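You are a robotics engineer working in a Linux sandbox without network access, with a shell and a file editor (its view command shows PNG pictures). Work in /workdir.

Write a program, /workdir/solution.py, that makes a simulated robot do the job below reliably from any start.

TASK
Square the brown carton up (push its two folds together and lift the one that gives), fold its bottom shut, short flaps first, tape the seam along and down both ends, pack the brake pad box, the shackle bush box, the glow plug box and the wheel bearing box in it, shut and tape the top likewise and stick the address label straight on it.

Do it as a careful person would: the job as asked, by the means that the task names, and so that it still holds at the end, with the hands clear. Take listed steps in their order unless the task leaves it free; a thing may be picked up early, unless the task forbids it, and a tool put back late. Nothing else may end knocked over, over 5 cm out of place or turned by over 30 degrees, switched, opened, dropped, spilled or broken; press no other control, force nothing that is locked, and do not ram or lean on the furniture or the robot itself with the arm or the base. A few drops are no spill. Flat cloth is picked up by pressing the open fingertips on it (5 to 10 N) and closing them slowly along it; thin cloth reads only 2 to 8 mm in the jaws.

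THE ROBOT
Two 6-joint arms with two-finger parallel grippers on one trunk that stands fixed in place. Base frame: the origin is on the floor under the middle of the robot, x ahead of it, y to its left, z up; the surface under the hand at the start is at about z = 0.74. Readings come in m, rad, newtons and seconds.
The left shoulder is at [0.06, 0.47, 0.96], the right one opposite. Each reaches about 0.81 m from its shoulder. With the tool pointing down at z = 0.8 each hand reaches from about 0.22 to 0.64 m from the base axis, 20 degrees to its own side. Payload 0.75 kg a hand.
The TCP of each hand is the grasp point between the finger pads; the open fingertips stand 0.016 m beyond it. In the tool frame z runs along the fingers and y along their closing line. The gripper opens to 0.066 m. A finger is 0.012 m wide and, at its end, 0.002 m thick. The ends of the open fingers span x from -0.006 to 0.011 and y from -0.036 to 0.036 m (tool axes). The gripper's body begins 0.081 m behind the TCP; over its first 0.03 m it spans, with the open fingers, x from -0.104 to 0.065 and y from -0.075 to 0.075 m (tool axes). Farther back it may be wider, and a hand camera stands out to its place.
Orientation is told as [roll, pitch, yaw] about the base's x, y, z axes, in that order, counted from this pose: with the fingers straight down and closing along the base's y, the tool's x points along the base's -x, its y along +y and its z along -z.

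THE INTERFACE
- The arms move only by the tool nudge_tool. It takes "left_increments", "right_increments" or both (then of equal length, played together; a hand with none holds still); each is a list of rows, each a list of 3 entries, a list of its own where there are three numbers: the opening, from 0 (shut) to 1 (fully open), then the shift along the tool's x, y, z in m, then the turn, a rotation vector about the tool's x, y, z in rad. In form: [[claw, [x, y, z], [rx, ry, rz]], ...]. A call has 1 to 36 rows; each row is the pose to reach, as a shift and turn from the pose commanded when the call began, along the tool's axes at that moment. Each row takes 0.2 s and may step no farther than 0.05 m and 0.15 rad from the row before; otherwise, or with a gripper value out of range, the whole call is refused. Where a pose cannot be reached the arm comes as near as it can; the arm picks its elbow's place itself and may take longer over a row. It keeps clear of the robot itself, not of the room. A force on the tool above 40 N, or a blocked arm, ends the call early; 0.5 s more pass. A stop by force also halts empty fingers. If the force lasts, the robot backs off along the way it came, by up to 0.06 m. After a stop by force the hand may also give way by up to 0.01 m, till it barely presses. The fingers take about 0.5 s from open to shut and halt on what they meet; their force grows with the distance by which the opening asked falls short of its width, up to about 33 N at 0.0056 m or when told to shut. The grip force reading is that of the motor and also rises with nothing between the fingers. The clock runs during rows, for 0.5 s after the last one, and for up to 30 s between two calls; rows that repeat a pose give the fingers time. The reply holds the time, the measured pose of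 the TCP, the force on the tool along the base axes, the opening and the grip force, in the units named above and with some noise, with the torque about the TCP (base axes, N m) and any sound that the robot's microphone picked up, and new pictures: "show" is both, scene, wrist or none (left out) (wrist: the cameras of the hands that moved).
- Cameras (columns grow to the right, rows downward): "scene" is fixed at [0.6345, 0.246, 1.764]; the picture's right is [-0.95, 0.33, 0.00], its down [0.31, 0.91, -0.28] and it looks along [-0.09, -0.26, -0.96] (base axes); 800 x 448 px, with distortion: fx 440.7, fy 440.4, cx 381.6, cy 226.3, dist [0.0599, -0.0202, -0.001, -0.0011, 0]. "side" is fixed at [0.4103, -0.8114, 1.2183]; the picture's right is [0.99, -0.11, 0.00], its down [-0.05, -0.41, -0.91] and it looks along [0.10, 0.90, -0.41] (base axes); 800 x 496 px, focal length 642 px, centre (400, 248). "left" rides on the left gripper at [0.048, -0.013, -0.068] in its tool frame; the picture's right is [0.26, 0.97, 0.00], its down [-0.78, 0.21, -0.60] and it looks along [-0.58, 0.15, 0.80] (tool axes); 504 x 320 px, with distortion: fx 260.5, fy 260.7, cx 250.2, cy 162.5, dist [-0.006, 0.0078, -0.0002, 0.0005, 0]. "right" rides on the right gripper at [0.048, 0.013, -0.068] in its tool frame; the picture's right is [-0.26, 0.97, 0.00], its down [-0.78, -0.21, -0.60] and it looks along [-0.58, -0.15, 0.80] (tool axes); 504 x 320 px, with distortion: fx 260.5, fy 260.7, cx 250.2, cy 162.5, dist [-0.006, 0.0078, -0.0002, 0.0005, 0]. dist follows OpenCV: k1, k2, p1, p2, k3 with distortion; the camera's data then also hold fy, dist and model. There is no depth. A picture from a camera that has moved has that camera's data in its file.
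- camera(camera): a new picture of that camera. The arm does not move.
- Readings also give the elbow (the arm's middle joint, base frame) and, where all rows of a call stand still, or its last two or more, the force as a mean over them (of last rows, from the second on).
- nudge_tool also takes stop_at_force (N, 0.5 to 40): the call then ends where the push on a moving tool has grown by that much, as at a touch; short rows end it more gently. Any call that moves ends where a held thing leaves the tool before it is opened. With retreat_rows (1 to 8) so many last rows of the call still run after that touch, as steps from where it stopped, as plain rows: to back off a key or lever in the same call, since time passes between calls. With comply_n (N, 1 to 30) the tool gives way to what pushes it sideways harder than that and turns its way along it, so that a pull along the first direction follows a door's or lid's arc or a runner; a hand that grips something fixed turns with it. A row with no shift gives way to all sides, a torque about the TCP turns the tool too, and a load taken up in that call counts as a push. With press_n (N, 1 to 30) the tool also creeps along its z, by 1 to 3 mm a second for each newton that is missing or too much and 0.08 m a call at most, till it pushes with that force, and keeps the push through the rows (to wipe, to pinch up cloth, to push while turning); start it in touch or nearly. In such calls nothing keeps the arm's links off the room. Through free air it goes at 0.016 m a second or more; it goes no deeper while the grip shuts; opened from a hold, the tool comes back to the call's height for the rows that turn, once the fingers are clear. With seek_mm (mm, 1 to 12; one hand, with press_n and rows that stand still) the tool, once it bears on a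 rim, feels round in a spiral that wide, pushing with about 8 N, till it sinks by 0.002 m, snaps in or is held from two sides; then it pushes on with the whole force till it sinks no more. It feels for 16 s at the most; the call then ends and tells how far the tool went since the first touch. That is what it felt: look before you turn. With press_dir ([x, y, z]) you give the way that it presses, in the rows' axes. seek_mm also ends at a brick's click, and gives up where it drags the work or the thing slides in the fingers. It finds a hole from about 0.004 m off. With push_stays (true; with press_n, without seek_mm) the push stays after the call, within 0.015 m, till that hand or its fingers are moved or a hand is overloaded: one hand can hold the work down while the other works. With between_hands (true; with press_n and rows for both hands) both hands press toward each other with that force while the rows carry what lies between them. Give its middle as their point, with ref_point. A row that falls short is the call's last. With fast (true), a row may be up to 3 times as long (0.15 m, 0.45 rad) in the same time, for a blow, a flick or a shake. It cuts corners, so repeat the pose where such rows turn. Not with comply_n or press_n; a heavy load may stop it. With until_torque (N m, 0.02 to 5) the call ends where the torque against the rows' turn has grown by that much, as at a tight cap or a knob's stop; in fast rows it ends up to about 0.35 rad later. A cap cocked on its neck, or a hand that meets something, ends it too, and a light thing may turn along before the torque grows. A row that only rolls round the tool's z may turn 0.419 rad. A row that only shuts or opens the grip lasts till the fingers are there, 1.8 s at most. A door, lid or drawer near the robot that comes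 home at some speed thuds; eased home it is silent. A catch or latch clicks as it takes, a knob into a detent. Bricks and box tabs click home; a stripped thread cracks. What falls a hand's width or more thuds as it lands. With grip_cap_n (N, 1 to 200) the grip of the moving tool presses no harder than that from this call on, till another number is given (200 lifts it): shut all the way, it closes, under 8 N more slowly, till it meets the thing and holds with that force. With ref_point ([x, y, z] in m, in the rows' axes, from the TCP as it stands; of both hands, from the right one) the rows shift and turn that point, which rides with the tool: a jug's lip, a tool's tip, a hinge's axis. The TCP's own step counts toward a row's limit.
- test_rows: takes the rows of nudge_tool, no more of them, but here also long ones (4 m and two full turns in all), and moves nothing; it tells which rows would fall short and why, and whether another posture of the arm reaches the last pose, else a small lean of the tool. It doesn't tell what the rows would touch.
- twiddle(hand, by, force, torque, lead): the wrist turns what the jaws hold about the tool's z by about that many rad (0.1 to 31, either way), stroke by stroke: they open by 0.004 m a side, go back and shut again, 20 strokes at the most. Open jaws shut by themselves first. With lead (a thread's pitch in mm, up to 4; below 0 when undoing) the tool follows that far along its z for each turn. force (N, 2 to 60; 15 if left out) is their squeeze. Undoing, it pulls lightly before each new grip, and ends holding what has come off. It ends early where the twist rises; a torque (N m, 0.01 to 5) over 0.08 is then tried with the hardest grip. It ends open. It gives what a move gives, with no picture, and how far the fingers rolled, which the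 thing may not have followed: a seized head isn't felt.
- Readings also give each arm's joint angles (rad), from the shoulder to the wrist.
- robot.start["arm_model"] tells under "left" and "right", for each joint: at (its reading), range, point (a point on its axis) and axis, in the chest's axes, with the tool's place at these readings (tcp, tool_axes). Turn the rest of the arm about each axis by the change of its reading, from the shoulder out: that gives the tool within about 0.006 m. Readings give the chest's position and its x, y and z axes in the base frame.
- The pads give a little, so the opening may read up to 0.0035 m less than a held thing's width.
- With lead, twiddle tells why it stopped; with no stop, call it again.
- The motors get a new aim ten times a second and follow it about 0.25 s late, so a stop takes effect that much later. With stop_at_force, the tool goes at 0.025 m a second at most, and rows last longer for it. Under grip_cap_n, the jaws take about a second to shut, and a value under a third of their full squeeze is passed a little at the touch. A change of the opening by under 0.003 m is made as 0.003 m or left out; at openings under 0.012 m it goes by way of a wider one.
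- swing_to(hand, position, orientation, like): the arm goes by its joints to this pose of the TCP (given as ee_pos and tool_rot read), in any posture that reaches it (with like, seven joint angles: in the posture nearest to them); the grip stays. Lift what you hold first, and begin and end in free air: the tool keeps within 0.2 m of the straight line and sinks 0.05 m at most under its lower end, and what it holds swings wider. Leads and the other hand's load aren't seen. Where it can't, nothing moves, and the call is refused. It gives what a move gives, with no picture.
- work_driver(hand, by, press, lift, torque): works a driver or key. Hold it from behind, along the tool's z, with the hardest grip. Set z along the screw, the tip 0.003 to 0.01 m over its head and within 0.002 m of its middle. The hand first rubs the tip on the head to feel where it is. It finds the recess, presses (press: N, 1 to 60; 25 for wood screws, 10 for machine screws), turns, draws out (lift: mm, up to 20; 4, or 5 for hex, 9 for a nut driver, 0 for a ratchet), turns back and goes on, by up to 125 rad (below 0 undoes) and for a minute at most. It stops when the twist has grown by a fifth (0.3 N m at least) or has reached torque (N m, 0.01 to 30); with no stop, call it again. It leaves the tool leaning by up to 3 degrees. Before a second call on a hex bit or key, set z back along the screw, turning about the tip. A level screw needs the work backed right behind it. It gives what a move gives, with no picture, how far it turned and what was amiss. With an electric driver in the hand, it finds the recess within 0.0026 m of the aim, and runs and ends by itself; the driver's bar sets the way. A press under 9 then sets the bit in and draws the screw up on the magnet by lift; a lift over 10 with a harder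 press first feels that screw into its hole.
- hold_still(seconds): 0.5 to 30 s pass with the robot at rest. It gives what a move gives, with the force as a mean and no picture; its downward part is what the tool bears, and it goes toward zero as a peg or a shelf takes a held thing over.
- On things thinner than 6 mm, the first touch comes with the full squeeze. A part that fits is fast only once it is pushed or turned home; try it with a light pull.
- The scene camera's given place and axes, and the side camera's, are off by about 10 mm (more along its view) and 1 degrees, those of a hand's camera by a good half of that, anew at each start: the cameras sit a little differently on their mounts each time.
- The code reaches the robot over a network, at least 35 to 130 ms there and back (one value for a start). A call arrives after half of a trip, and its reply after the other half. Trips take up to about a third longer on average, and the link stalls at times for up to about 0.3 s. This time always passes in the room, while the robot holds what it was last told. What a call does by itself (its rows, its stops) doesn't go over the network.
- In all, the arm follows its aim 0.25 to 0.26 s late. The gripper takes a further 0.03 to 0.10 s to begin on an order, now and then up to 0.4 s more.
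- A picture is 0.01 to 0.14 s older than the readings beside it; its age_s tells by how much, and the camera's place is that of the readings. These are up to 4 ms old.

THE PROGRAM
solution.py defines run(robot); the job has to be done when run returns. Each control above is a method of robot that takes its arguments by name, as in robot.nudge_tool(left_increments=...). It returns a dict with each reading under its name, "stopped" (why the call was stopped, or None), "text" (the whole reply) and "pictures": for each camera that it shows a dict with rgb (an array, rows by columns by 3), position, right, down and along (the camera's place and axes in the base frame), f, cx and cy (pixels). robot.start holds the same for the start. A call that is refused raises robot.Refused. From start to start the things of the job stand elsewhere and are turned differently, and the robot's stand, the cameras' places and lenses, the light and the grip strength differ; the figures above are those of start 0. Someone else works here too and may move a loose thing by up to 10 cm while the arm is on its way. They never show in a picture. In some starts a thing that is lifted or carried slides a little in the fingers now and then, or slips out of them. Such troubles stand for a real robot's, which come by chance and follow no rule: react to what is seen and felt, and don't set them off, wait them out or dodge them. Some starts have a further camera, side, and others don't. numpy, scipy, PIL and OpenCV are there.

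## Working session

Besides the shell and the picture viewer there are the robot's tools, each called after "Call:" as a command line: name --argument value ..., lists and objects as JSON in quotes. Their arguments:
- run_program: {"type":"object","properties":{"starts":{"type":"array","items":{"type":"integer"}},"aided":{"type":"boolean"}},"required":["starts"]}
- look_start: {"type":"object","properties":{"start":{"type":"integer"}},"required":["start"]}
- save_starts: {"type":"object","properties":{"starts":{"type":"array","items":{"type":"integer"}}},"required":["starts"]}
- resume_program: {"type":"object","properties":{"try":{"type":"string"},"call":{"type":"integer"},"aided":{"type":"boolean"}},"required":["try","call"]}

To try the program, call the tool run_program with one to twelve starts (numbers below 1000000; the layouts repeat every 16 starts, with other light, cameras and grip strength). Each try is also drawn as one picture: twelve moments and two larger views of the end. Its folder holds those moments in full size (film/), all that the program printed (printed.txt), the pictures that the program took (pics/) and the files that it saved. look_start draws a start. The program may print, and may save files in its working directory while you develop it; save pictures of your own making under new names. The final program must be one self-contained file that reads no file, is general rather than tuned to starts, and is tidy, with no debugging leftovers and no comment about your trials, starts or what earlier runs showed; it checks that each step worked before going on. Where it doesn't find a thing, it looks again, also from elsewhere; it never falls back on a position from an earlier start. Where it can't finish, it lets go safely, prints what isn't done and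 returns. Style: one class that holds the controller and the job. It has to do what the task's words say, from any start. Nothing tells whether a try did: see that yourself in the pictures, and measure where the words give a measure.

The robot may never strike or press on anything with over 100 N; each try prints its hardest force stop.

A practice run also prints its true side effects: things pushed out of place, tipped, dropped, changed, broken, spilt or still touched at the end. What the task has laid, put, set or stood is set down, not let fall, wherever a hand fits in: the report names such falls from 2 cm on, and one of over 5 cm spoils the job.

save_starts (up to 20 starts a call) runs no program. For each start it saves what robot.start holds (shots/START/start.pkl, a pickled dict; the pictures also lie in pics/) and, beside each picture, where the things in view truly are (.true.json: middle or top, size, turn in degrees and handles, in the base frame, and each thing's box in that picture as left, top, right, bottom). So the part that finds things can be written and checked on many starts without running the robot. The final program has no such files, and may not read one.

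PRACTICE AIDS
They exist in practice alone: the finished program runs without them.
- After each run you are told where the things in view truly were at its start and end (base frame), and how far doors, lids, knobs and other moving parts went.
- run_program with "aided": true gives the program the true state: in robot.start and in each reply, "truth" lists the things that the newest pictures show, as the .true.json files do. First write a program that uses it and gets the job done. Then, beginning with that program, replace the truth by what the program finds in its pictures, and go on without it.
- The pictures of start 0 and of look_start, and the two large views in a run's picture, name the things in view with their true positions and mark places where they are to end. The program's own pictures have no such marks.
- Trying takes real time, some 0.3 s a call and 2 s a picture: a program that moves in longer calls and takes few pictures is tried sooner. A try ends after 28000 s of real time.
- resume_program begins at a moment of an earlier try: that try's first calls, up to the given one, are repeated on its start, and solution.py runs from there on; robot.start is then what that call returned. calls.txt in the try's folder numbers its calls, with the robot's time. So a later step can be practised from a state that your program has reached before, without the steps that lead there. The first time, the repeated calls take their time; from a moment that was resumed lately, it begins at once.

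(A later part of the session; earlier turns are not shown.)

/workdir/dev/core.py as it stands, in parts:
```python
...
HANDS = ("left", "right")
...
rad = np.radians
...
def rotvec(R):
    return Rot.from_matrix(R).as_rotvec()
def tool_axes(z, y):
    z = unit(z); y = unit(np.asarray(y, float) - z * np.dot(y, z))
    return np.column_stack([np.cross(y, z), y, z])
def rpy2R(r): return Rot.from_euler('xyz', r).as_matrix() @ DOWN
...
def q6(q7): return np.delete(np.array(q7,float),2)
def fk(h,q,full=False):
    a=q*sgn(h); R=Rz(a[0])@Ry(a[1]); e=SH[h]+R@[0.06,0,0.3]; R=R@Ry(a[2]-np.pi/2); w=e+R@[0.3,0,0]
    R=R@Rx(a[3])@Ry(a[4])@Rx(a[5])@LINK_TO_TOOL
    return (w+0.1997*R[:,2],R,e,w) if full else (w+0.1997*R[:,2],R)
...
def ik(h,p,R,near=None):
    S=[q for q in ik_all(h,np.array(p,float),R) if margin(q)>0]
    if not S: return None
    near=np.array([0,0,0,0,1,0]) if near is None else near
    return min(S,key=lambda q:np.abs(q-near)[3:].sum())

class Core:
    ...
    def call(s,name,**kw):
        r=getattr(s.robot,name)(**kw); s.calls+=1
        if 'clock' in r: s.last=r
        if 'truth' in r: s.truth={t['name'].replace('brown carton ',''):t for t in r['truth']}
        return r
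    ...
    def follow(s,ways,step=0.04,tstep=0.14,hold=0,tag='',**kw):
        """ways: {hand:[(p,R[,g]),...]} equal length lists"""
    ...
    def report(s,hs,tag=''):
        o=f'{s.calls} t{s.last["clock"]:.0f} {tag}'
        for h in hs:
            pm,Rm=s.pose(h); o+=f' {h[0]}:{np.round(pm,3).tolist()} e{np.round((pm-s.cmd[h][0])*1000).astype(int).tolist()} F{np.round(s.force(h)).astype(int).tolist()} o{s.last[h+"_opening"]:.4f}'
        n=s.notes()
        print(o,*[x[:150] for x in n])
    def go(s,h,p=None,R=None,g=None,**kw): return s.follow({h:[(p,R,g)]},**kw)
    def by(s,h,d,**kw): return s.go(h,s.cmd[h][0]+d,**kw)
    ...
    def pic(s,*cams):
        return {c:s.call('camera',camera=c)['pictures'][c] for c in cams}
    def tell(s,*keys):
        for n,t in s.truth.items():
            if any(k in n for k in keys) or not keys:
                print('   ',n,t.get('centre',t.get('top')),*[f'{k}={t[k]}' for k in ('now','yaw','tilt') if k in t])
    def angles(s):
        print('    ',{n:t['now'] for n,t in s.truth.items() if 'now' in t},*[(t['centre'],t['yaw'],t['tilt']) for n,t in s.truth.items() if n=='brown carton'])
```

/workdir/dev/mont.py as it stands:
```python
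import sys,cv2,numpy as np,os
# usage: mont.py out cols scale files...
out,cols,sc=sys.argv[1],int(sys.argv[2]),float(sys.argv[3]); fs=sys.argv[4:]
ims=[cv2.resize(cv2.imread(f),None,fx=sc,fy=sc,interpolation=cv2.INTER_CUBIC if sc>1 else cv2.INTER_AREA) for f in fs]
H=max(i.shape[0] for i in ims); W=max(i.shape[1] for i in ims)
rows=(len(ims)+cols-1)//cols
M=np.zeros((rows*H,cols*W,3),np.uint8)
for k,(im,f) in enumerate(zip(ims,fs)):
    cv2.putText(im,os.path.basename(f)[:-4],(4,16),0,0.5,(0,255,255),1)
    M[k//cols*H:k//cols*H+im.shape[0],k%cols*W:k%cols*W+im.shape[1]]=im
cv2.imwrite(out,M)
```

```bash
cd /workdir; head -12 runs/004_start0/printed.txt | cut -c1-200; ls runs/004_start0/pics/*.png | tail -3;  ls runs/004_start0/film; python3 dev/mont.py v/m.png 2 1 $(ls runs/004_start0/pics/*_side.png | tail -1)  runs/004_start0/film/$(ls runs/004_start0/film | tail -1)
```

```text
1 t3  l:[0.453, 0.096, 0.786] e[3, 0, 5] F[0, 0, 3] o0.0000 r:[0.432, -0.285, 0.799] e[3, 5, 6] F[2, 0, 2] o0.0659
2 t5  l:[0.453, 0.096, 0.758] e[3, 0, 0] F[2, 1, 0] o0.0000 stopped in row 9 (left hand): the force on the tool changed by as much as was asked; the commanded pose now lies on the row's line, as far a
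3 t8  r:[0.432, -0.286, 0.771] e[3, 4, 0] F[-2, -1, 3] o0.0655 stopped in row 10 (right hand): the force on the tool changed by as much as was asked; the commanded pose now lies on the row's line, as 
0.0024430759518047074 0.002952672769970466
5 t9  l:[0.453, 0.089, 0.761] e[3, 4, 3] F[-5, 5, 2] o0.0000 r:[0.431, -0.276, 0.773] e[1, 3, 1] F[-5, -1, 2] o0.0659
     {'right wall': 2.0, 'left wall': 2.0, 'back wall': 178.0, 'right bottom flap': -0.0, 'right top flap': -0.0, 'left top flap': 0.0, 'back bottom flap': 0.0, 'left bottom flap': 0.0, 'back top flap
7 t10  l:[0.452, 0.08, 0.762] e[3, 3, 3] F[-6, 6, 1] o0.0000 r:[0.433, -0.269, 0.775] e[2, 3, 4] F[-4, -1, 2] o0.0659
     {'right wall': 2.0, 'left wall': 2.0, 'back wall': 178.0, 'right bottom flap': -0.0, 'right top flap': -0.0, 'left top flap': 0.0, 'left bottom flap': 0.0, 'back bottom flap': 0.0, 'back top flap
9 t12  l:[0.455, 0.078, 0.762] e[7, 5, 3] F[-6, 8, 4] o0.0000 r:[0.434, -0.268, 0.775] e[3, -1, 3] F[-4, -4, 2] o0.0659
     {'right wall': 2.0, 'left wall': 2.0, 'back wall': 178.0, 'right bottom flap': -0.0, 'right top flap': -0.0, 'left top flap': 0.0, 'left bottom flap': 0.0, 'back bottom flap': 0.0, 'back top flap
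11 t13  l:[0.457, 0.077, 0.761] e[9, 10, 3] F[-7, 10, 4] o0.0000 r:[0.436, -0.267, 0.772] e[5, -6, 1] F[-5, -6, 2] o0.0659
     {'right wall': 2.0, 'left wall': 2.0, 'back wall': 178.0, 'right bottom flap': -0.0, 'right top flap': -0.0, 'left top flap': 0.0, 'left bottom flap': 0.0, 'back bottom flap': 0.0, 'back top flap
runs/004_start0/pics/020_side.png
runs/004_start0/pics/023_side.png
runs/004_start0/pics/025_side.png
00_0s.png
01_0s.png
02_3s.png
03_3s.png
04_8s.png
05_8s.png
06_13s.png
07_13s.png
08_18s.png
09_18s.png
10_19s.png
11_19s.png
```

View /workdir/v/m.png

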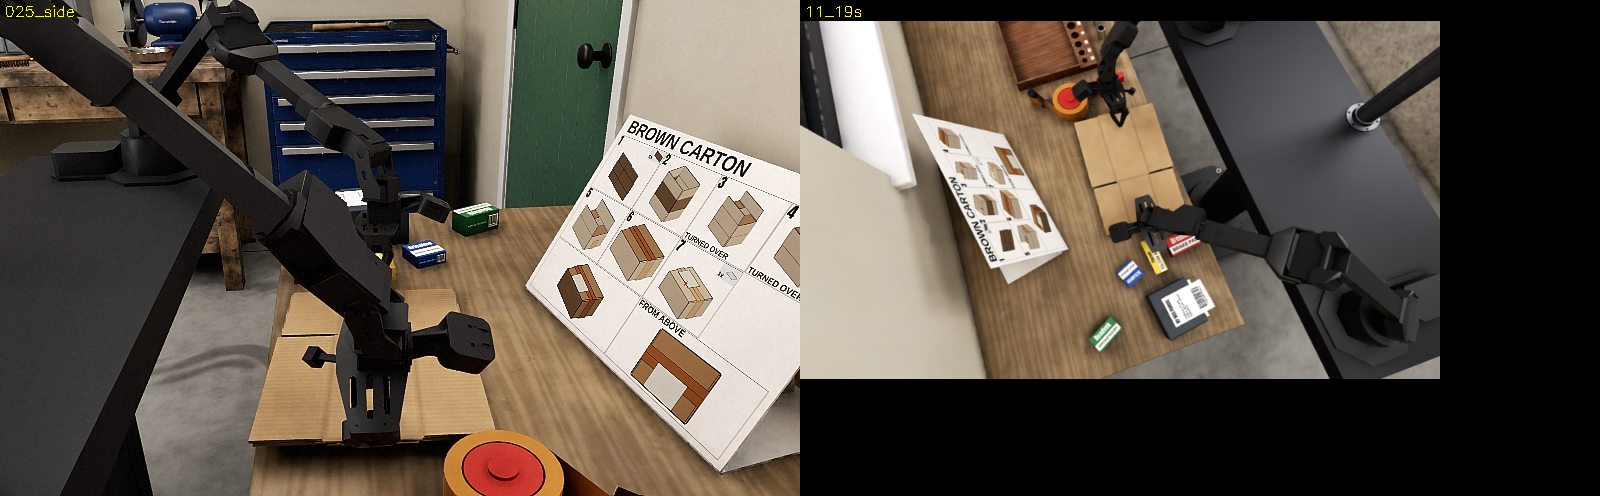

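```bash
cd /workdir; python3 - <<'E'
s=open('dev/core.py').read()
s=s.replace("""        print(o,*[x[:150] for x in n])""","""        s.say(o,*[x[:110] for x in n])
        import pickle
        with open('log.pkl','ab') as f: pickle.dump((s.calls,tag,dict(s.cmd),{k:v for k,v in s.last.items() if k not in('pictures','text')}),f)
    def say(s,*a):
        with open('log.txt','a') as f: print(*a,file=f)
    def save(s):
        import pickle
        pickle.dump({k:v for k,v in s.__dict__.items() if k not in('robot','last')},open(f'state{s.calls}.pkl','wb')); s.say('SAVED',s.calls)
    def load(s,run,n):
        import pickle,glob
        s.__dict__.update(pickle.load(open(glob.glob(f'/workdir/runs/{run}*/state{n}.pkl')[0],'rb'))); s.calls=n""")
s=s.replace("print('   ',n,","s.say('   ',n,")
s=s.replace("""        print('    ',{n:t['now'] for n,t in s.truth.items() if 'now' in t},""","""        s.say('    ',' '.join(''.join(w[0] for w in n.split())+'=%.0f'%t['now'] for n,t in sorted(s.truth.items(),key=lambda x:x[0].split()[1:]+[x[0]]) if 'now' in t),""")
s=s.replace("""        return {c:s.call('camera',camera=c)['pictures'][c] for c in cams}""","""        out={c:s.call('camera',camera=c)['pictures'][c] for c in cams}
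        for c,p in out.items(): cv2.imwrite(f'p{s.calls:03d}_{c}.jpg',p['rgb'][:,:,::-1])
        return out""")
open('dev/core.py','w').write(s)
E
cat > solution.py <<'E'
import sys; sys.path.insert(0,'/workdir/dev')
from core import *
def run(robot):
    b=Core(robot)
    c=np.array([0.443,-0.035,0.74]); a=rad(-93); u=-np.array([np.cos(a),np.sin(a),0]); v=np.cross(u,Z)
    LF=c+0.11*u; RF=c-0.26*u
    def RL(t): return tool_axes(-Z*np.cos(t)-u*np.sin(t),u)
    def RR(t): return tool_axes(-Z*np.cos(t)+u*np.sin(t),u)
    tipL=np.array([0,0,0.016]); tipR=np.array([0,-0.033,0.016])
    def L(p,t): return (p-RL(t)@tipL,RL(t),0)
    def R_(p,t): return (p-RR(t)@tipR,RR(t),1)
    tl,tr=rad(10),rad(25)
    b.follow({'left':[L(LF+0.018*u+0.12*Z,tl),L(LF+0.018*u+0.025*Z,tl)],'right':[R_(RF-0.018*u+0.12*Z,tr),R_(RF-0.018*u+0.025*Z,tr)]})
    zl=zr=0.0
    b.follow({'left':[L(LF+0.018*u+zl*Z,tl)],'right':[R_(RF-0.018*u+zr*Z,tr)]},step=0.01)
    for d in (-0.005,-0.015,-0.02,-0.025,-0.03,-0.035,-0.04,-0.045):
        b.follow({'left':[L(LF+d*u+zl*Z+0.5*d*X,tl)],'right':[R_(RF-d*u+(zr-d*0.4)*Z+0.3*d*X,tr)]},step=0.005,hold=2)
        b.pic('side'); b.angles()
        if b.truth['left wall']['now']>10: break
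    b.save()
E
```

```text
(no output)
```

Call:
run_program --starts '[0]' --aided true

```text
start 0: the program ran to its end; ended at 16 s after 18 calls; force stops 0; side effects: carton right is still touched; carton left is still touched; picture: runs/005_start0/film.png
truly, at the start (base frame, m): brown carton middle [0.443, -0.035, 0.742], turned -93.0 degrees; brake pad box middle [0.378, 0.154, 0.759], turned -174.0 degrees; brown carton inside top [0.398, -0.033, 0.818], turned -93.0 degrees; shackle bush box middle [0.668, 0.313, 0.76], turned -154.0 degrees; glow plug box middle [0.472, 0.165, 0.752], turned -85.0 degrees; wheel bearing box middle [0.551, 0.189, 0.751], turned 22.0 degrees; address label middle [0.443, 0.309, 0.815], turned -83.0 degrees; label feeder middle [0.469, 0.312, 0.777], turned -83.0 degrees; brown carton back bottom flap middle [0.346, -0.18, 0.751], turned to 0.0 degrees (shut 90.0, open 0.0); brown carton front bottom flap middle [0.354, -0.03, 0.742], turned to 0.0 degrees (shut 90.0, open 0.0); brown carton left bottom flap middle [0.36, 0.004, 0.748], turned to 0.0 degrees (shut 90.0, open 0.0); brown carton right bottom flap middle [0.349, -0.215, 0.744], turned to -0.0 degrees (shut 90.0, open 0.0); brown carton back wall middle [0.435, -0.185, 0.751], turned to 178.0 degrees (shut 90.0, open 0.0); brown carton left wall middle [0.445, 0.0, 0.748], turned to 2.0 degrees (shut 90.0, open 0.0); brown carton right wall middle [0.433, -0.22, 0.744], turned to 2.0 degrees (shut 90.0, open 0.0); brown carton back top flap middle [0.524, -0.189, 0.751], turned to 0.0 degrees (shut 90.0, open 0.0)
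truly, at the end (base frame, m): brown carton middle [0.446, -0.034, 0.742], turned -94.0 degrees; brake pad box middle [0.378, 0.154, 0.759], turned -174.0 degrees; brown carton inside top [0.401, -0.03, 0.819], turned -94.0 degrees; shackle bush box middle [0.668, 0.313, 0.76], turned -154.0 degrees; glow plug box middle [0.472, 0.165, 0.752], turned -85.0 degrees; wheel bearing box middle [0.551, 0.189, 0.751], turned 22.0 degrees; address label middle [0.443, 0.309, 0.815], turned -83.0 degrees; brown carton right wall middle [0.431, -0.218, 0.744], turned to 2.0 degrees (shut 90.0, open 0.0); brown carton left wall middle [0.449, 0.001, 0.748], turned to 2.0 degrees (shut 90.0, open 0.0); brown carton back wall middle [0.434, -0.183, 0.751], turned to 178.0 degrees (shut 90.0, open 0.0); brown carton right bottom flap middle [0.347, -0.212, 0.744], turned to -0.0 degrees (shut 90.0, open 0.0); brown carton right top flap middle [0.516, -0.225, 0.744], turned to -0.0 degrees (shut 90.0, open 0.0); brown carton left top flap middle [0.533, -0.005, 0.748], turned to 0.0 degrees (shut 90.0, open 0.0); brown carton left bottom flap middle [0.364, 0.008, 0.748], turned to 0.0 degrees (shut 90.0, open 0.0); brown carton back bottom flap middle [0.346, -0.176, 0.751], turned to 0.0 degrees (shut 90.0, open 0.0); brown carton back top flap middle [0.523, -0.19, 0.751], turned to 0.0 degrees (shut 90.0, open 0.0)
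truly, parts that move: brown carton back bottom flap turns from 90 (shut) to 0 (open) degrees: 0 at the start, 0 to 0 on the way, 0 at the end; brown carton front bottom flap turns from 90 (shut) to 0 (open) degrees: 0 at the start, 0 to 0 on the way, 0 at the end; brown carton left bottom flap turns from 90 (shut) to 0 (open) degrees: 0 at the start, 0 to 0 on the way, 0 at the end; brown carton right bottom flap turns from 90 (shut) to 0 (open) degrees: -0 at the start, -0 to -0 on the way, -0 at the end; brown carton back wall turns from 90 (shut) to 0 (open) degrees: 178 at the start, 178 to 178 on the way, 178 at the end; brown carton left wall turns from 90 (shut) to 0 (open) degrees: 2 at the start, 2 to 2 on the way, 2 at the end; brown carton right wall turns from 90 (shut) to 0 (open) degrees: 2 at the start, 2 to 2 on the way, 2 at the end; brown carton back top flap turns from 90 (shut) to 0 (open) degrees: 0 at the start, 0 to 0 on the way, 0 at the end
```

```bash
cd /workdir; cat $(ls -d runs/* | tail -1)/log.txt
```

```text
1 t3  l:[0.454, 0.096, 0.785] e[4, 1, 4] F[-1, 0, 3] o0.0000 r:[0.432, -0.286, 0.799] e[2, 4, 6] F[2, 0, 2] o0.0659
2 t4  l:[0.453, 0.097, 0.76] e[4, 1, 4] F[-3, 2, 2] o0.0000 r:[0.433, -0.285, 0.773] e[3, 4, 5] F[1, 0, 2] o0.0659
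3 t6  l:[0.452, 0.08, 0.758] e[6, 8, 2] F[-4, 7, 2] o0.0000 r:[0.428, -0.265, 0.772] e[-1, 1, 2] F[-5, -3, 2] o0.0659
     bbf=0 lbf=0 rbf=-0 btf=0 ltf=0 rtf=-0 bw=178 lw=2 rw=2 ([0.443, -0.031, 0.742], -93.0, 0)
5 t7  l:[0.453, 0.08, 0.758] e[13, 17, 2] F[-7, 12, 7] o0.0000 r:[0.428, -0.265, 0.772] e[1, -9, -3] F[0, -6, -1] o0.0659
     bbf=0 lbf=0 rbf=-0 btf=0 ltf=0 rtf=-0 bw=178 lw=2 rw=2 ([0.443, -0.032, 0.742], -93.0, 0)
7 t9  l:[0.454, 0.079, 0.758] e[16, 21, 2] F[-9, 16, 9] o0.0000 r:[0.428, -0.266, 0.772] e[3, -14, -5] F[0, -8, -2] o0.0659
     bbf=0 lbf=0 rbf=-0 btf=0 ltf=0 rtf=-0 bw=178 lw=2 rw=2 ([0.444, -0.032, 0.742], -93.0, 0)
9 t10  l:[0.455, 0.078, 0.758] e[20, 26, 2] F[-9, 18, 9] o0.0000 r:[0.429, -0.266, 0.771] e[4, -19, -7] F[1, -10, -2] o0.0659
     bbf=0 lbf=0 rbf=-0 btf=0 ltf=0 rtf=-0 bw=178 lw=2 rw=2 ([0.445, -0.032, 0.742], -94.0, 0)
11 t12  l:[0.455, 0.078, 0.758] e[23, 31, 2] F[-11, 21, 12] o0.0000 r:[0.428, -0.266, 0.771] e[5, -24, -9] F[-1, -12, -2] o0.0659
     bbf=0 lbf=0 rbf=-0 btf=0 ltf=0 rtf=-0 bw=178 lw=2 rw=2 ([0.445, -0.033, 0.742], -94.0, 0)
13 t13  l:[0.456, 0.078, 0.758] e[26, 35, 2] F[-10, 23, 13] o0.0000 r:[0.428, -0.266, 0.771] e[6, -30, -11] F[1, -14, -4] o0.0659
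     bbf=0 lbf=0 rbf=-0 btf=0 ltf=0 rtf=-0 bw=178 lw=2 rw=2 ([0.445, -0.033, 0.742], -94.0, 0)
15 t14  l:[0.456, 0.078, 0.758] e[30, 40, 2] F[-12, 25, 14] o0.0000 r:[0.427, -0.266, 0.771] e[7, -35, -14] F[0, -17, -5] o0.0659
     bbf=0 lbf=0 rbf=-0 btf=0 ltf=0 rtf=-0 bw=178 lw=2 rw=2 ([0.446, -0.033, 0.742], -94.0, 0)
17 t16  l:[0.457, 0.077, 0.758] e[33, 44, 2] F[-12, 27, 16] o0.0000 r:[0.427, -0.266, 0.771] e[7, -40, -16] F[0, -20, -4] o0.0659
     bbf=0 lbf=0 rbf=-0 btf=0 ltf=0 rtf=-0 bw=178 lw=2 rw=2 ([0.446, -0.034, 0.742], -94.0, 0)
SAVED 18
```

```bash
cd /workdir; cat > solution.py <<'E'
import sys; sys.path.insert(0,'/workdir/dev')
from core import *
def run(robot):
    b=Core(robot); b.load('005',18)
    u=np.array([0.05,1,0])
    for k in range(9):
        if k<3: b.by('right',0.008*Z,hold=2)
        else: b.follow({'left':[(b.cmd['left'][0]-0.005*u+0.002*Z,None)],'right':[(b.cmd['right'][0]+0.008*u,None)]},hold=2)
        b.pic('side'); b.angles()
        if b.truth['left wall']['now']>10: break
    b.save()
E
```

```text
(no output)
```

Call:
resume_program --try "005_start0" --call 18 --aided true

```text
start 0: the program ran to its end; ended at 27 s after 18 calls; force stops 1, the hardest at 40 N; side effects: none; picture: runs/006_start0/film.png
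truly, at the start (base frame, m): brown carton middle [0.443, -0.035, 0.742], turned -93.0 degrees; brake pad box middle [0.378, 0.154, 0.759], turned -174.0 degrees; brown carton inside top [0.398, -0.033, 0.818], turned -93.0 degrees; shackle bush box middle [0.668, 0.313, 0.76], turned -154.0 degrees; glow plug box middle [0.472, 0.165, 0.752], turned -85.0 degrees; wheel bearing box middle [0.551, 0.189, 0.751], turned 22.0 degrees; address label middle [0.443, 0.309, 0.815], turned -83.0 degrees; label feeder middle [0.469, 0.312, 0.777], turned -83.0 degrees; brown carton back bottom flap middle [0.346, -0.18, 0.751], turned to 0.0 degrees (shut 90.0, open 0.0); brown carton front bottom flap middle [0.354, -0.03, 0.742], turned to 0.0 degrees (shut 90.0, open 0.0); brown carton left bottom flap middle [0.36, 0.004, 0.748], turned to 0.0 degrees (shut 90.0, open 0.0); brown carton right bottom flap middle [0.349, -0.215, 0.744], turned to -0.0 degrees (shut 90.0, open 0.0); brown carton back wall middle [0.435, -0.185, 0.751], turned to 178.0 degrees (shut 90.0, open 0.0); brown carton left wall middle [0.445, 0.0, 0.748], turned to 2.0 degrees (shut 90.0, open 0.0); brown carton right wall middle [0.433, -0.22, 0.744], turned to 2.0 degrees (shut 90.0, open 0.0); brown carton back top flap middle [0.524, -0.189, 0.751], turned to 0.0 degrees (shut 90.0, open 0.0)
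truly, at the end (base frame, m): brown carton middle [0.455, -0.046, 0.742], turned -94.0 degrees; brake pad box middle [0.378, 0.154, 0.759], turned -174.0 degrees; brown carton inside top [0.411, -0.043, 0.818], turned -94.0 degrees; shackle bush box middle [0.668, 0.313, 0.76], turned -154.0 degrees; glow plug box middle [0.472, 0.165, 0.752], turned -85.0 degrees; wheel bearing box middle [0.551, 0.189, 0.751], turned 22.0 degrees; address label middle [0.443, 0.309, 0.815], turned -83.0 degrees; brown carton right wall middle [0.443, -0.231, 0.744], turned to 2.0 degrees (shut 90.0, open 0.0); brown carton back wall middle [0.445, -0.196, 0.751], turned to 178.0 degrees (shut 90.0, open 0.0); brown carton left wall middle [0.457, -0.011, 0.748], turned to 2.0 degrees (shut 90.0, open 0.0); brown carton right bottom flap middle [0.358, -0.225, 0.744], turned to -0.0 degrees (shut 90.0, open 0.0); brown carton back bottom flap middle [0.356, -0.19, 0.751], turned to 0.1 degrees (shut 90.0, open 0.0); brown carton right top flap middle [0.528, -0.236, 0.744], turned to -0.0 degrees (shut 90.0, open 0.0); brown carton left top flap middle [0.542, -0.017, 0.748], turned to 0.0 degrees (shut 90.0, open 0.0); brown carton left bottom flap middle [0.373, -0.005, 0.748], turned to 0.0 degrees (shut 90.0, open 0.0); brown carton back top flap middle [0.534, -0.202, 0.751], turned to 0.1 degrees (shut 90.0, open 0.0)
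truly, parts that move: brown carton back bottom flap turns from 90 (shut) to 0 (open) degrees: 0 at the start, 0 to 0.1 on the way, 0.1 at the end; brown carton front bottom flap turns from 90 (shut) to 0 (open) degrees: 0 at the start, 0 to 0 on the way, 0 at the end; brown carton left bottom flap turns from 90 (shut) to 0 (open) degrees: 0 at the start, 0 to 0 on the way, 0 at the end; brown carton right bottom flap turns from 90 (shut) to 0 (open) degrees: -0 at the start, -0.1 to -0 on the way, -0 at the end; brown carton back wall turns from 90 (shut) to 0 (open) degrees: 178 at the start, 178 to 178 on the way, 178 at the end; brown carton left wall turns from 90 (shut) to 0 (open) degrees: 2 at the start, 2 to 2 on the way, 2 at the end; brown carton right wall turns from 90 (shut) to 0 (open) degrees: 2 at the start, 2 to 2 on the way, 2 at the end; brown carton back top flap turns from 90 (shut) to 0 (open) degrees: 0 at the start, 0 to 0.1 on the way, 0.1 at the end
```

```bash
cd /workdir; cat $(ls -d runs/* | tail -1)/log.txt
```

```text
19 t17  r:[0.427, -0.266, 0.779] e[7, -40, -16] F[-1, -20, -4] o0.0659
     bbf=0 lbf=0 rbf=-0 btf=0 ltf=0 rtf=-0 bw=178 lw=2 rw=2 ([0.446, -0.034, 0.744], -94.0, 1)
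21 t18  r:[0.427, -0.266, 0.786] e[7, -39, -16] F[-3, -20, -5] o0.0659
     bbf=0 lbf=0 rbf=-0 btf=0 ltf=0 rtf=-0 bw=178 lw=2 rw=2 ([0.446, -0.034, 0.746], -94.0, 2)
23 t20  r:[0.426, -0.266, 0.795] e[7, -39, -16] F[-3, -19, -4] o0.0659
     bbf=0 lbf=0 rbf=-0 btf=0 ltf=0 rtf=-0 bw=178 lw=2 rw=2 ([0.446, -0.034, 0.749], -95.0, 4)
25 t21  l:[0.458, 0.077, 0.758] e[35, 49, 0] F[-14, 31, 17] o0.0000 r:[0.431, -0.266, 0.797] e[11, -47, -13] F[-6, -25, -1] o0.0659
     bbf=0 lbf=0 rbf=-0 btf=0 ltf=0 rtf=-0 bw=178 lw=2 rw=2 ([0.448, -0.034, 0.75], -94.0, 4)
27 t22  l:[0.465, 0.079, 0.758] e[0, 0, 0] F[6, -2, 2] o0.0004 r:[0.438, -0.267, 0.8] e[0, 0, 0] F[3, 1, 0] o0.0659 stopped in row 3 (left hand): the force on the tool passed its limit at 40 N (the readings are from after the 
     bbf=0 lbf=0 rbf=-0 btf=0 ltf=0 rtf=-0 bw=178 lw=2 rw=2 ([0.456, -0.035, 0.742], -94.0, 0)
29 t23  l:[0.462, 0.075, 0.761] e[-3, 2, 1] F[-6, 6, 2] o0.0000 r:[0.434, -0.26, 0.799] e[-4, -1, 0] F[-3, -1, 1] o0.0659
     bbf=0 lbf=0 rbf=-0 btf=0 ltf=0 rtf=-0 bw=178 lw=2 rw=2 ([0.455, -0.036, 0.742], -94.0, 0)
31 t24  l:[0.462, 0.069, 0.765] e[-2, 0, 4] F[-6, 7, 2] o0.0000 r:[0.435, -0.25, 0.801] e[-4, 1, 2] F[-5, -2, 2] o0.0659
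     bbf=0 lbf=0 rbf=-0 btf=0 ltf=0 rtf=-0 bw=178 lw=2 rw=2 ([0.455, -0.042, 0.743], -94.0, 1)
33 t26  l:[0.462, 0.064, 0.768] e[-2, 0, 4] F[-6, 8, 2] o0.0000 r:[0.434, -0.243, 0.801] e[-5, 0, 2] F[-4, -2, 1] o0.0659
     bbf=0 lbf=0 rbf=-0 btf=0 ltf=0 rtf=-0 bw=178 lw=2 rw=2 ([0.455, -0.046, 0.742], -94.0, 0)
35 t27  l:[0.462, 0.058, 0.77] e[-1, 0, 4] F[-5, 6, 2] o0.0000 r:[0.435, -0.235, 0.8] e[-4, 0, 1] F[-4, -2, 1] o0.0659
     bbf=0 lbf=0 rbf=-0 btf=0 ltf=0 rtf=-0 bw=178 lw=2 rw=2 ([0.455, -0.046, 0.742], -94.0, 0)
SAVED 36
```

```bash
cd /workdir; cat >> dev/core.py <<'E'

def jac(h,q):
    p,R=fk(h,q); J=np.zeros((6,6))
    for i in range(6):
        d=np.zeros(6); d[i]=1e-5; p2,R2=fk(h,q+d); J[:3,i]=(p2-p)/1e-5; J[3:,i]=rotvec(R2@R.T)/1e-5
    return J
def readlog(run):
    import pickle,glob
    out=[]
    with open(glob.glob(f'/workdir/runs/{run}*/log.pkl')[0],'rb') as f:
        while True:
            try: out.append(pickle.load(f))
            except EOFError: return out
E
python3 - <<'E'
import sys; sys.path.insert(0,'dev')
from core import *
np.set_printoptions(precision=3,suppress=True,linewidth=160)
for n,tag,cmd,r in readlog('005')[1::2]+readlog('006')[2:4]:
    for h in HANDS:
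        q=q6(r[h+'_joint angles']); qm=ik(h,np.array(r[h+'_ee_pos']),rpy2R(r[h+'_tool_rot']),q); qc=ik(h,*cmd[h],q); tau=jac(h,q).T@np.r_[r[h+'_ft_force'],r[h+'_wrist_torque']]
        print(n,h[0],qm-qc,tau,np.round(tau/(qm-qc)))
E
```

```text
2 l [-0.003 -0.002 -0.012 -0.012  0.013  0.009] [ 0.368 -0.59   0.481  0.101  0.604  0.051] [-130.  326.  -41.   -8.   47.    6.]
2 r [ 0.003 -0.005 -0.009  0.014  0.007 -0.005] [-0.113 -1.037 -0.821  0.233 -0.043  0.079] [-36. 193.  89.  17.  -6. -16.]
5 l [-0.033 -0.004 -0.004 -0.019  0.025 -0.005] [-2.224 -1.322  2.561 -0.777  2.527 -0.058] [  68.  369. -698.   41.  100.   11.]
5 r [-0.023  0.004  0.006  0.006  0.005 -0.009] [-2.291  0.877  1.21  -0.8   -0.262 -0.031] [  98.  202.  212. -131.  -55.    3.]
9 l [-0.05  -0.005 -0.003 -0.03   0.033 -0.   ] [-3.309 -1.254  3.902 -1.232  3.61  -0.131] [   67.   268. -1274.    42.   108.  1141.]
9 r [-0.047  0.011  0.012  0.004 -0.003 -0.022] [-3.706  1.446  1.412 -1.135 -0.684  0.002] [  79.  130.  120. -276.  216.   -0.]
13 l [-0.069 -0.009  0.006 -0.033  0.036 -0.007] [-4.828 -2.281  4.298 -1.712  4.337 -0.182] [ 70. 244. 745.  52. 121.  28.]
13 r [-0.068  0.018  0.017 -0.008 -0.003 -0.018] [-5.259  2.609  2.705 -1.806 -0.784 -0.051] [ 77. 149. 162. 219. 309.   3.]
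17 l [-0.086 -0.011  0.008 -0.042  0.045 -0.007] [-5.576 -3.262  4.733 -1.924  5.192 -0.186] [ 65. 296. 562.  45. 115.  26.]
17 r [-0.089  0.023  0.023 -0.019 -0.004 -0.017] [-7.016  3.208  3.886 -2.5   -0.758 -0.088] [ 78. 141. 166. 133. 200.   5.]
23 l [-0.085 -0.01   0.007 -0.045  0.045 -0.008] [-6.057 -3.324  4.164 -2.113  4.803 -0.22 ] [ 71. 332. 625.  47. 106.  29.]
23 r [-0.086  0.02   0.026 -0.021 -0.003 -0.017] [-6.492  3.432  4.793 -2.718 -0.057 -0.057] [ 75. 169. 182. 130.  19.   3.]
25 l [-0.092 -0.009  0.012 -0.047  0.05  -0.01 ] [-6.726 -3.067  5.712 -2.426  6.008 -0.255] [ 73. 341. 472.  52. 121.  24.]
25 r [-0.105  0.012  0.029 -0.033 -0.    -0.02 ] [-8.025  2.999  6.077 -3.391  0.632 -0.113] [   76.   260.   213.   102. -6812.     6.]
```

```bash
cd /workdir; cat >> dev/core.py <<'E'
KJ=np.array([75.,250,220,50,110,15])
def lean(h,p,R,F,near=None):
    """command that makes the tool at (p,R) push with F"""
    q=ik(h,p,R,near)
    if q is None: return p,R
    J=jac(h,q); d=J@((J[:3].T@F)/KJ)
    return p+d[:3],Rot.from_rotvec(d[3:]).as_matrix()@R
E
cat > solution.py <<'E'
import sys; sys.path.insert(0,'/workdir/dev')
from core import *
def run(robot):
    b=Core(robot)
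    c=np.array([0.443,-0.035,0.74]); a=rad(-93)
    tip=np.array([0,0,0.016])
    for tl,tr,zl,zr in ((30,12,0.0,0.002),(30,35,0.0,0.010),(30,35,0,0.003)):
        u=-np.array([np.cos(a),np.sin(a),0]); LF=c+0.11*u; RF=c-0.26*u
        RL=tool_axes(-Z*np.cos(rad(tl))-u*np.sin(rad(tl)),u); RR=tool_axes(-Z*np.cos(rad(tr))+u*np.sin(rad(tr)),u)
        def L(p,F=0): return (*lean('left',p-RL@tip,RL,-F*u),0)
        def R_(p,F=0): return (*lean('right',p-RR@tip,RR,F*u),0)
        b.follow({'left':[L(LF+0.015*u+0.06*Z),L(LF+0.015*u+0.01*Z)],'right':[R_(RF-0.015*u+0.06*Z),R_(RF-0.015*u+0.01*Z)]})
        b.follow({'left':[L(LF+0.015*u+zl*Z)],'right':[R_(RF-0.015*u+(zr-0.002)*Z)]},step=0.005,hold=1)
        for F,dz in ((5,0),(12,0),(20,0.005),(25,0.012),(30,0.02)):
            b.follow({'left':[L(LF+zl*Z,F)],'right':[R_(RF+(zr+dz)*Z,F)]},step=0.006,hold=2)
            b.pic('side'); b.angles()
            if b.truth['left wall']['now']>10: b.save(); return
            if b.last['stopped']: break
        b.pic('left','right')
        b.follow({'left':[L(LF+zl*Z,10),L(LF+0.015*u+0.005*Z)],'right':[R_(RF+zr*Z,10),R_(RF-0.015*u+0.01*Z)]},step=0.01)
        b.pic('side'); t=b.truth['brown carton']; c=np.r_[t['centre'][:2],0.74]; a=rad(t['yaw'])
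    b.save()
E
```

```text
(no output)
```

Call:
run_program --starts '[0]' --aided true

```text
start 0: the program ran to its end; ended at 41 s after 44 calls; force stops 0; side effects: carton is still touched; carton left is still touched; pad box is still touched; picture: runs/007_start0/film.png
truly, at the start (base frame, m): brown carton middle [0.443, -0.035, 0.742], turned -93.0 degrees; brake pad box middle [0.378, 0.154, 0.759], turned -174.0 degrees; brown carton inside top [0.398, -0.033, 0.818], turned -93.0 degrees; shackle bush box middle [0.668, 0.313, 0.76], turned -154.0 degrees; glow plug box middle [0.472, 0.165, 0.752], turned -85.0 degrees; wheel bearing box middle [0.551, 0.189, 0.751], turned 22.0 degrees; address label middle [0.443, 0.309, 0.815], turned -83.0 degrees; label feeder middle [0.469, 0.312, 0.777], turned -83.0 degrees; brown carton back bottom flap middle [0.346, -0.18, 0.751], turned to 0.0 degrees (shut 90.0, open 0.0); brown carton front bottom flap middle [0.354, -0.03, 0.742], turned to 0.0 degrees (shut 90.0, open 0.0); brown carton left bottom flap middle [0.36, 0.004, 0.748], turned to 0.0 degrees (shut 90.0, open 0.0); brown carton right bottom flap middle [0.349, -0.215, 0.744], turned to -0.0 degrees (shut 90.0, open 0.0); brown carton back wall middle [0.435, -0.185, 0.751], turned to 178.0 degrees (shut 90.0, open 0.0); brown carton left wall middle [0.445, 0.0, 0.748], turned to 2.0 degrees (shut 90.0, open 0.0); brown carton right wall middle [0.433, -0.22, 0.744], turned to 2.0 degrees (shut 90.0, open 0.0); brown carton back top flap middle [0.524, -0.189, 0.751], turned to 0.0 degrees (shut 90.0, open 0.0)
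truly, at the end (base frame, m): brown carton middle [0.431, -0.012, 0.742], turned -95.0 degrees; brake pad box middle [0.376, 0.163, 0.759], turned -167.0 degrees; brown carton inside top [0.387, -0.009, 0.819], turned -95.0 degrees; shackle bush box middle [0.668, 0.313, 0.76], turned -154.0 degrees; glow plug box middle [0.474, 0.166, 0.752], turned -83.0 degrees; wheel bearing box middle [0.551, 0.189, 0.751], turned 22.0 degrees; address label middle [0.443, 0.309, 0.815], turned -83.0 degrees; brown carton left wall middle [0.434, 0.023, 0.749], turned to 2.0 degrees (shut 90.0, open 0.0); brown carton right wall middle [0.416, -0.197, 0.745], turned to 2.0 degrees (shut 90.0, open 0.0); brown carton left bottom flap middle [0.349, 0.03, 0.75], turned to 0.0 degrees (shut 90.0, open 0.0); brown carton left top flap middle [0.518, 0.016, 0.748], turned to -0.1 degrees (shut 90.0, open 0.0); brown carton right bottom flap middle [0.331, -0.19, 0.746], turned to 0.4 degrees (shut 90.0, open 0.0); brown carton right top flap middle [0.5, -0.204, 0.744], turned to 0.4 degrees (shut 90.0, open 0.0); brown carton back wall middle [0.419, -0.162, 0.751], turned to 178.0 degrees (shut 90.0, open 0.0); brown carton front bottom flap middle [0.342, -0.005, 0.743], turned to 0.3 degrees (shut 90.0, open 0.0); brown carton front top flap middle [0.519, -0.02, 0.742], turned to 0.5 degrees (shut 90.0, open 0.0)
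truly, parts that move: brown carton back bottom flap turns from 90 (shut) to 0 (open) degrees: 0 at the start, 0 to 0 on the way, 0 at the end; brown carton front bottom flap turns from 90 (shut) to 0 (open) degrees: 0 at the start, 0 to 0.3 on the way, 0.3 at the end; brown carton left bottom flap turns from 90 (shut) to 0 (open) degrees: 0 at the start, 0 to 0 on the way, 0 at the end; brown carton right bottom flap turns from 90 (shut) to 0 (open) degrees: -0 at the start, -0 to 0.4 on the way, 0.4 at the end; brown carton back wall turns from 90 (shut) to 0 (open) degrees: 178 at the start, 178 to 178 on the way, 178 at the end; brown carton left wall turns from 90 (shut) to 0 (open) degrees: 2 at the start, 2 to 2 on the way, 2 at the end; brown carton right wall turns from 90 (shut) to 0 (open) degrees: 2 at the start, 2 to 2 on the way, 2 at the end; brown carton back top flap turns from 90 (shut) to 0 (open) degrees: 0 at the start, 0 to 0 on the way, -0 at the end
```

```bash
cd /workdir; cat $(ls -d runs/* | tail -1)/log.txt
```

```text
1 t3  l:[0.451, 0.101, 0.766] e[1, 4, 2] F[-6, 4, 5] o0.0000 r:[0.432, -0.308, 0.771] e[3, 5, 6] F[1, 0, 2] o0.0000
2 t4  l:[0.453, 0.096, 0.761] e[3, -2, 8] F[-5, 2, 7] o0.0000 r:[0.431, -0.308, 0.761] e[3, 5, 5] F[0, 0, 2] o0.0000
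3 t6  l:[0.451, 0.086, 0.758] e[11, 16, 1] F[-6, 12, 6] o0.0000 r:[0.429, -0.298, 0.759] e[2, -10, 0] F[-6, -10, 4] o0.0000
     bbf=0 lbf=0 rbf=-0 ltf=0 rtf=-0 bw=178 lw=2 rw=2 ([0.445, -0.032, 0.742], -93.0, 0)
5 t8  l:[0.453, 0.086, 0.758] e[25, 34, -4] F[-6, 18, 6] o0.0000 r:[0.429, -0.298, 0.76] e[5, -26, -2] F[-5, -16, 1] o0.0000
     bbf=0 lbf=0 rbf=-0 ltf=0 rtf=-0 bw=178 lw=2 rw=2 ([0.447, -0.032, 0.742], -93.0, 0)
7 t10  l:[0.457, 0.083, 0.758] e[44, 53, -8] F[-2, 26, 7] o0.0000 r:[0.429, -0.299, 0.76] e[9, -44, -9] F[-2, -23, -1] o0.0000
     bbf=0 lbf=0 rbf=-0 ltf=0 rtf=-0 bw=178 lw=2 rw=2 ([0.45, -0.034, 0.742], -94.0, 0)
9 t11  l:[0.457, 0.083, 0.758] e[0, 0, 0] F[0, 0, 1] o0.0000 r:[0.427, -0.299, 0.76] e[0, 0, 0] F[1, 0, 0] o0.0000 stopped in row 4 (left hand): the arm was blocked (hand on something outside); the commanded pose is now the m
     bbf=0 lbf=0 rbf=-0 ltf=0 rtf=-0 bw=178 lw=2 rw=2 ([0.45, -0.034, 0.742], -94.0, 0)
13 t14  l:[0.449, 0.091, 0.758] e[-1, -7, -1] F[5, -5, -2] o0.0000 r:[0.427, -0.312, 0.761] e[-2, 1, -5] F[5, 1, -4] o0.0000
15 t15  l:[0.449, 0.102, 0.772] e[0, -4, 8] F[0, 0, 2] o0.0000 r:[0.428, -0.309, 0.77] e[1, 2, 7] F[-4, -2, 11] o0.0000
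16 t16  l:[0.449, 0.102, 0.763] e[0, -4, 10] F[-4, 2, 6] o0.0000 r:[0.428, -0.309, 0.768] e[1, 2, 7] F[-7, -1, 13] o0.0000
17 t18  l:[0.441, 0.079, 0.76] e[1, 1, 3] F[-2, 2, 2] o0.0000 r:[0.429, -0.29, 0.77] e[4, -5, 5] F[-3, -4, 8] o0.0000
     bbf=0 lbf=0 rbf=0 btf=-0 ltf=0 rtf=0 bw=178 lw=2 rw=2 ([0.434, -0.038, 0.743], -94.0, 1)
19 t20  l:[0.43, 0.062, 0.764] e[3, 2, 3] F[-3, 4, 2] o0.0000 r:[0.424, -0.276, 0.771] e[4, -5, 4] F[-3, -2, 6] o0.0000
     bbf=0 fbf=0 lbf=0 rbf=0 btf=-0 ltf=0 rtf=0 bw=178 lw=2 ([0.42, -0.055, 0.745], -95.0, 2)
21 t22  l:[0.416, 0.042, 0.769] e[3, 3, 2] F[-4, 3, 2] o0.0000 r:[0.416, -0.258, 0.774] e[0, -2, 0] F[-4, -1, 0] o0.0000
     bbf=0 fbf=0 lbf=0 rbf=0 btf=-0 ftf=0 ltf=0 bw=178 lw=2 ([0.403, -0.075, 0.748], -97.0, 2)
23 t24  l:[0.411, 0.031, 0.77] e[6, 5, 1] F[-4, 5, 2] o0.0000 r:[0.41, -0.248, 0.777] e[-2, -3, -5] F[1, 0, -5] o0.0000
     bbf=0 fbf=0 lbf=0 btf=-0 ftf=0 ltf=0 bw=178 lw=2 ([0.396, -0.085, 0.749], -98.0, 3)
25 t26  l:[0.4, 0.018, 0.774] e[4, 5, 1] F[-3, 3, 1] o0.0000 r:[0.404, -0.238, 0.786] e[-4, -3, -6] F[0, 0, -4] o0.0000
     bbf=0 fbf=0 lbf=0 btf=-0 ftf=0 ltf=0 bw=178 lw=2 ([0.382, -0.098, 0.751], -99.0, 3)
29 t29  l:[0.442, 0.097, 0.758] e[-7, -9, -1] F[3, -6, 1] o0.0000 r:[0.43, -0.308, 0.767] e[3, 3, 4] F[2, 1, 1] o0.0000
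31 t30  l:[0.445, 0.11, 0.771] e[1, -2, 7] F[0, 0, 1] o0.0000 r:[0.416, -0.304, 0.768] e[2, -1, 5] F[0, 0, 2] o0.0000
32 t31  l:[0.445, 0.108, 0.767] e[2, -4, 13] F[-3, 0, 9] o0.0000 r:[0.414, -0.304, 0.757] e[0, -1, 3] F[-3, -3, 7] o0.0000
33 t33  l:[0.442, 0.097, 0.758] e[8, 12, 1] F[-5, 9, 3] o0.0000 r:[0.414, -0.288, 0.758] e[2, -9, 0] F[-5, -7, 3] o0.0000
     bbf=0 fbf=0 lbf=0 rbf=0 ltf=0 rtf=0 bw=178 lw=2 rw=2 ([0.434, -0.021, 0.742], -94.0, 0)
35 t35  l:[0.444, 0.096, 0.758] e[22, 29, -3] F[1, 15, 5] o0.0000 r:[0.415, -0.288, 0.758] e[7, -22, -2] F[-4, -14, 5] o0.0000
     bbf=0 fbf=0 lbf=0 rbf=0 ltf=0 rtf=0 bw=178 lw=2 rw=2 ([0.436, -0.021, 0.742], -94.0, 0)
37 t37  l:[0.445, 0.096, 0.758] e[37, 49, -8] F[-6, 28, 6] o0.0000 r:[0.415, -0.288, 0.758] e[11, -38, -9] F[-4, -22, 0] o0.0000
     bbf=0 fbf=0 lbf=0 rbf=0 ltf=0 rtf=0 bw=178 lw=2 rw=2 ([0.436, -0.021, 0.742], -94.0, 0)
39 t39  l:[0.447, 0.095, 0.758] e[0, 0, 0] F[2, -2, 0] o0.0000 r:[0.416, -0.29, 0.761] e[0, 0, 0] F[1, 0, 0] o0.0000 stopped in row 5 (left hand): the arm was blocked; the commanded pose is now the measured one
     bbf=0 fbf=0 lbf=0 rbf=0 ltf=0 rtf=0 bw=178 lw=2 rw=2 ([0.438, -0.022, 0.742], -95.0, 0)
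43 t41  l:[0.44, 0.106, 0.758] e[-3, -7, -1] F[6, -6, -1] o0.0000 r:[0.413, -0.302, 0.759] e[-1, 2, -4] F[4, 0, -4] o0.0000
SAVED 44
```

```bash
cd /workdir; R=$(ls -d runs/* | tail -1); ls $R/*.jpg | grep -v side; python3 dev/mont.py v/m.png 2 1.5 $R/p011_left.jpg $R/p012_right.jpg $R/p041_left.jpg $R/p042_right.jpg
```

```text
runs/007_start0/p012_left.jpg
runs/007_start0/p012_right.jpg
runs/007_start0/p028_left.jpg
runs/007_start0/p028_right.jpg
runs/007_start0/p042_left.jpg
runs/007_start0/p042_right.jpg[ WARN:0@0.005] global loadsave.cpp:275 findDecoder imread_('runs/007_start0/p011_left.jpg'): can't open/read file: check file path/integrity
Traceback (most recent call last):
  File "/workdir/dev/mont.py", line 4, in <module>
    ims=[cv2.resize(cv2.imread(f),None,fx=sc,fy=sc,interpolation=cv2.INTER_CUBIC if sc>1 else cv2.INTER_AREA) for f in fs]
         ~~~~~~~~~~^^^^^^^^^^^^^^^^^^^^^^^^^^^^^^^^^^^^^^^^^^^^^^^^^^^^^^^^^^^^^^^^^^^^^^^^^^^^^^^^^^^^^^^^^^
cv2.error: OpenCV(4.12.0) /io/opencv/modules/imgproc/src/resize.cpp:4208: error: (-215:Assertion failed) !ssize.empty() in function 'resize'
```

View /workdir/v/m.png

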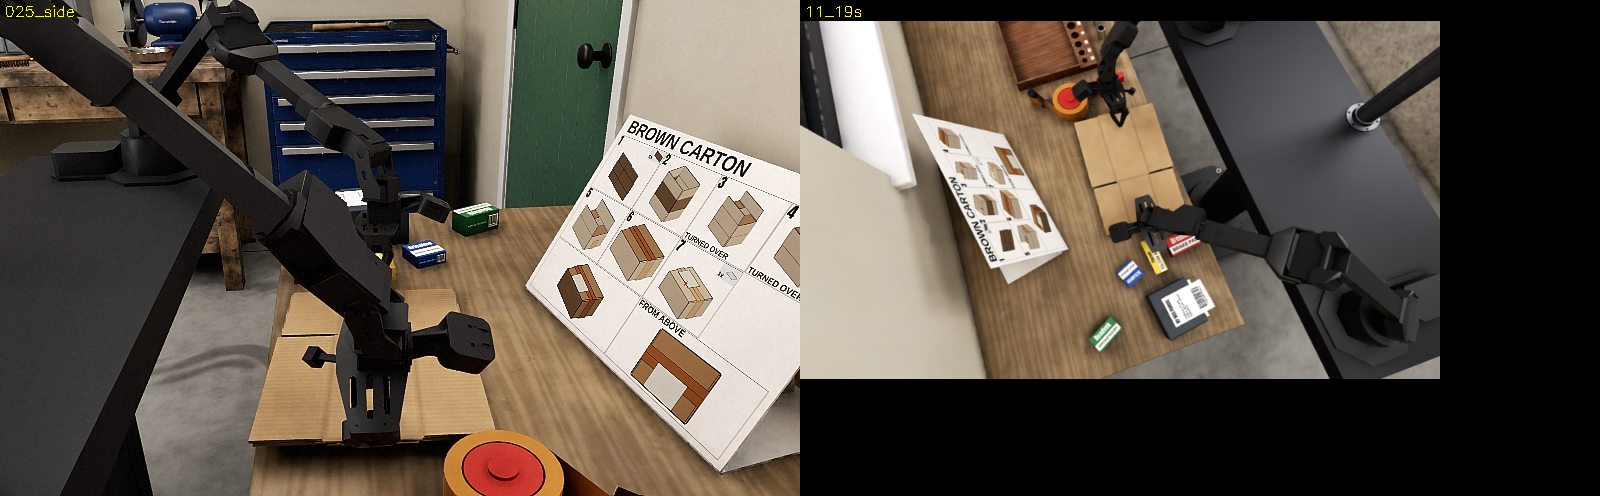

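```bash
cd /workdir; R=$(ls -d runs/* | tail -1); python3 dev/mont.py v/m.png 2 1.3 $R/p012_left.jpg $R/p012_right.jpg $R/p028_left.jpg $R/p028_right.jpg
```

```text
(no output)
```

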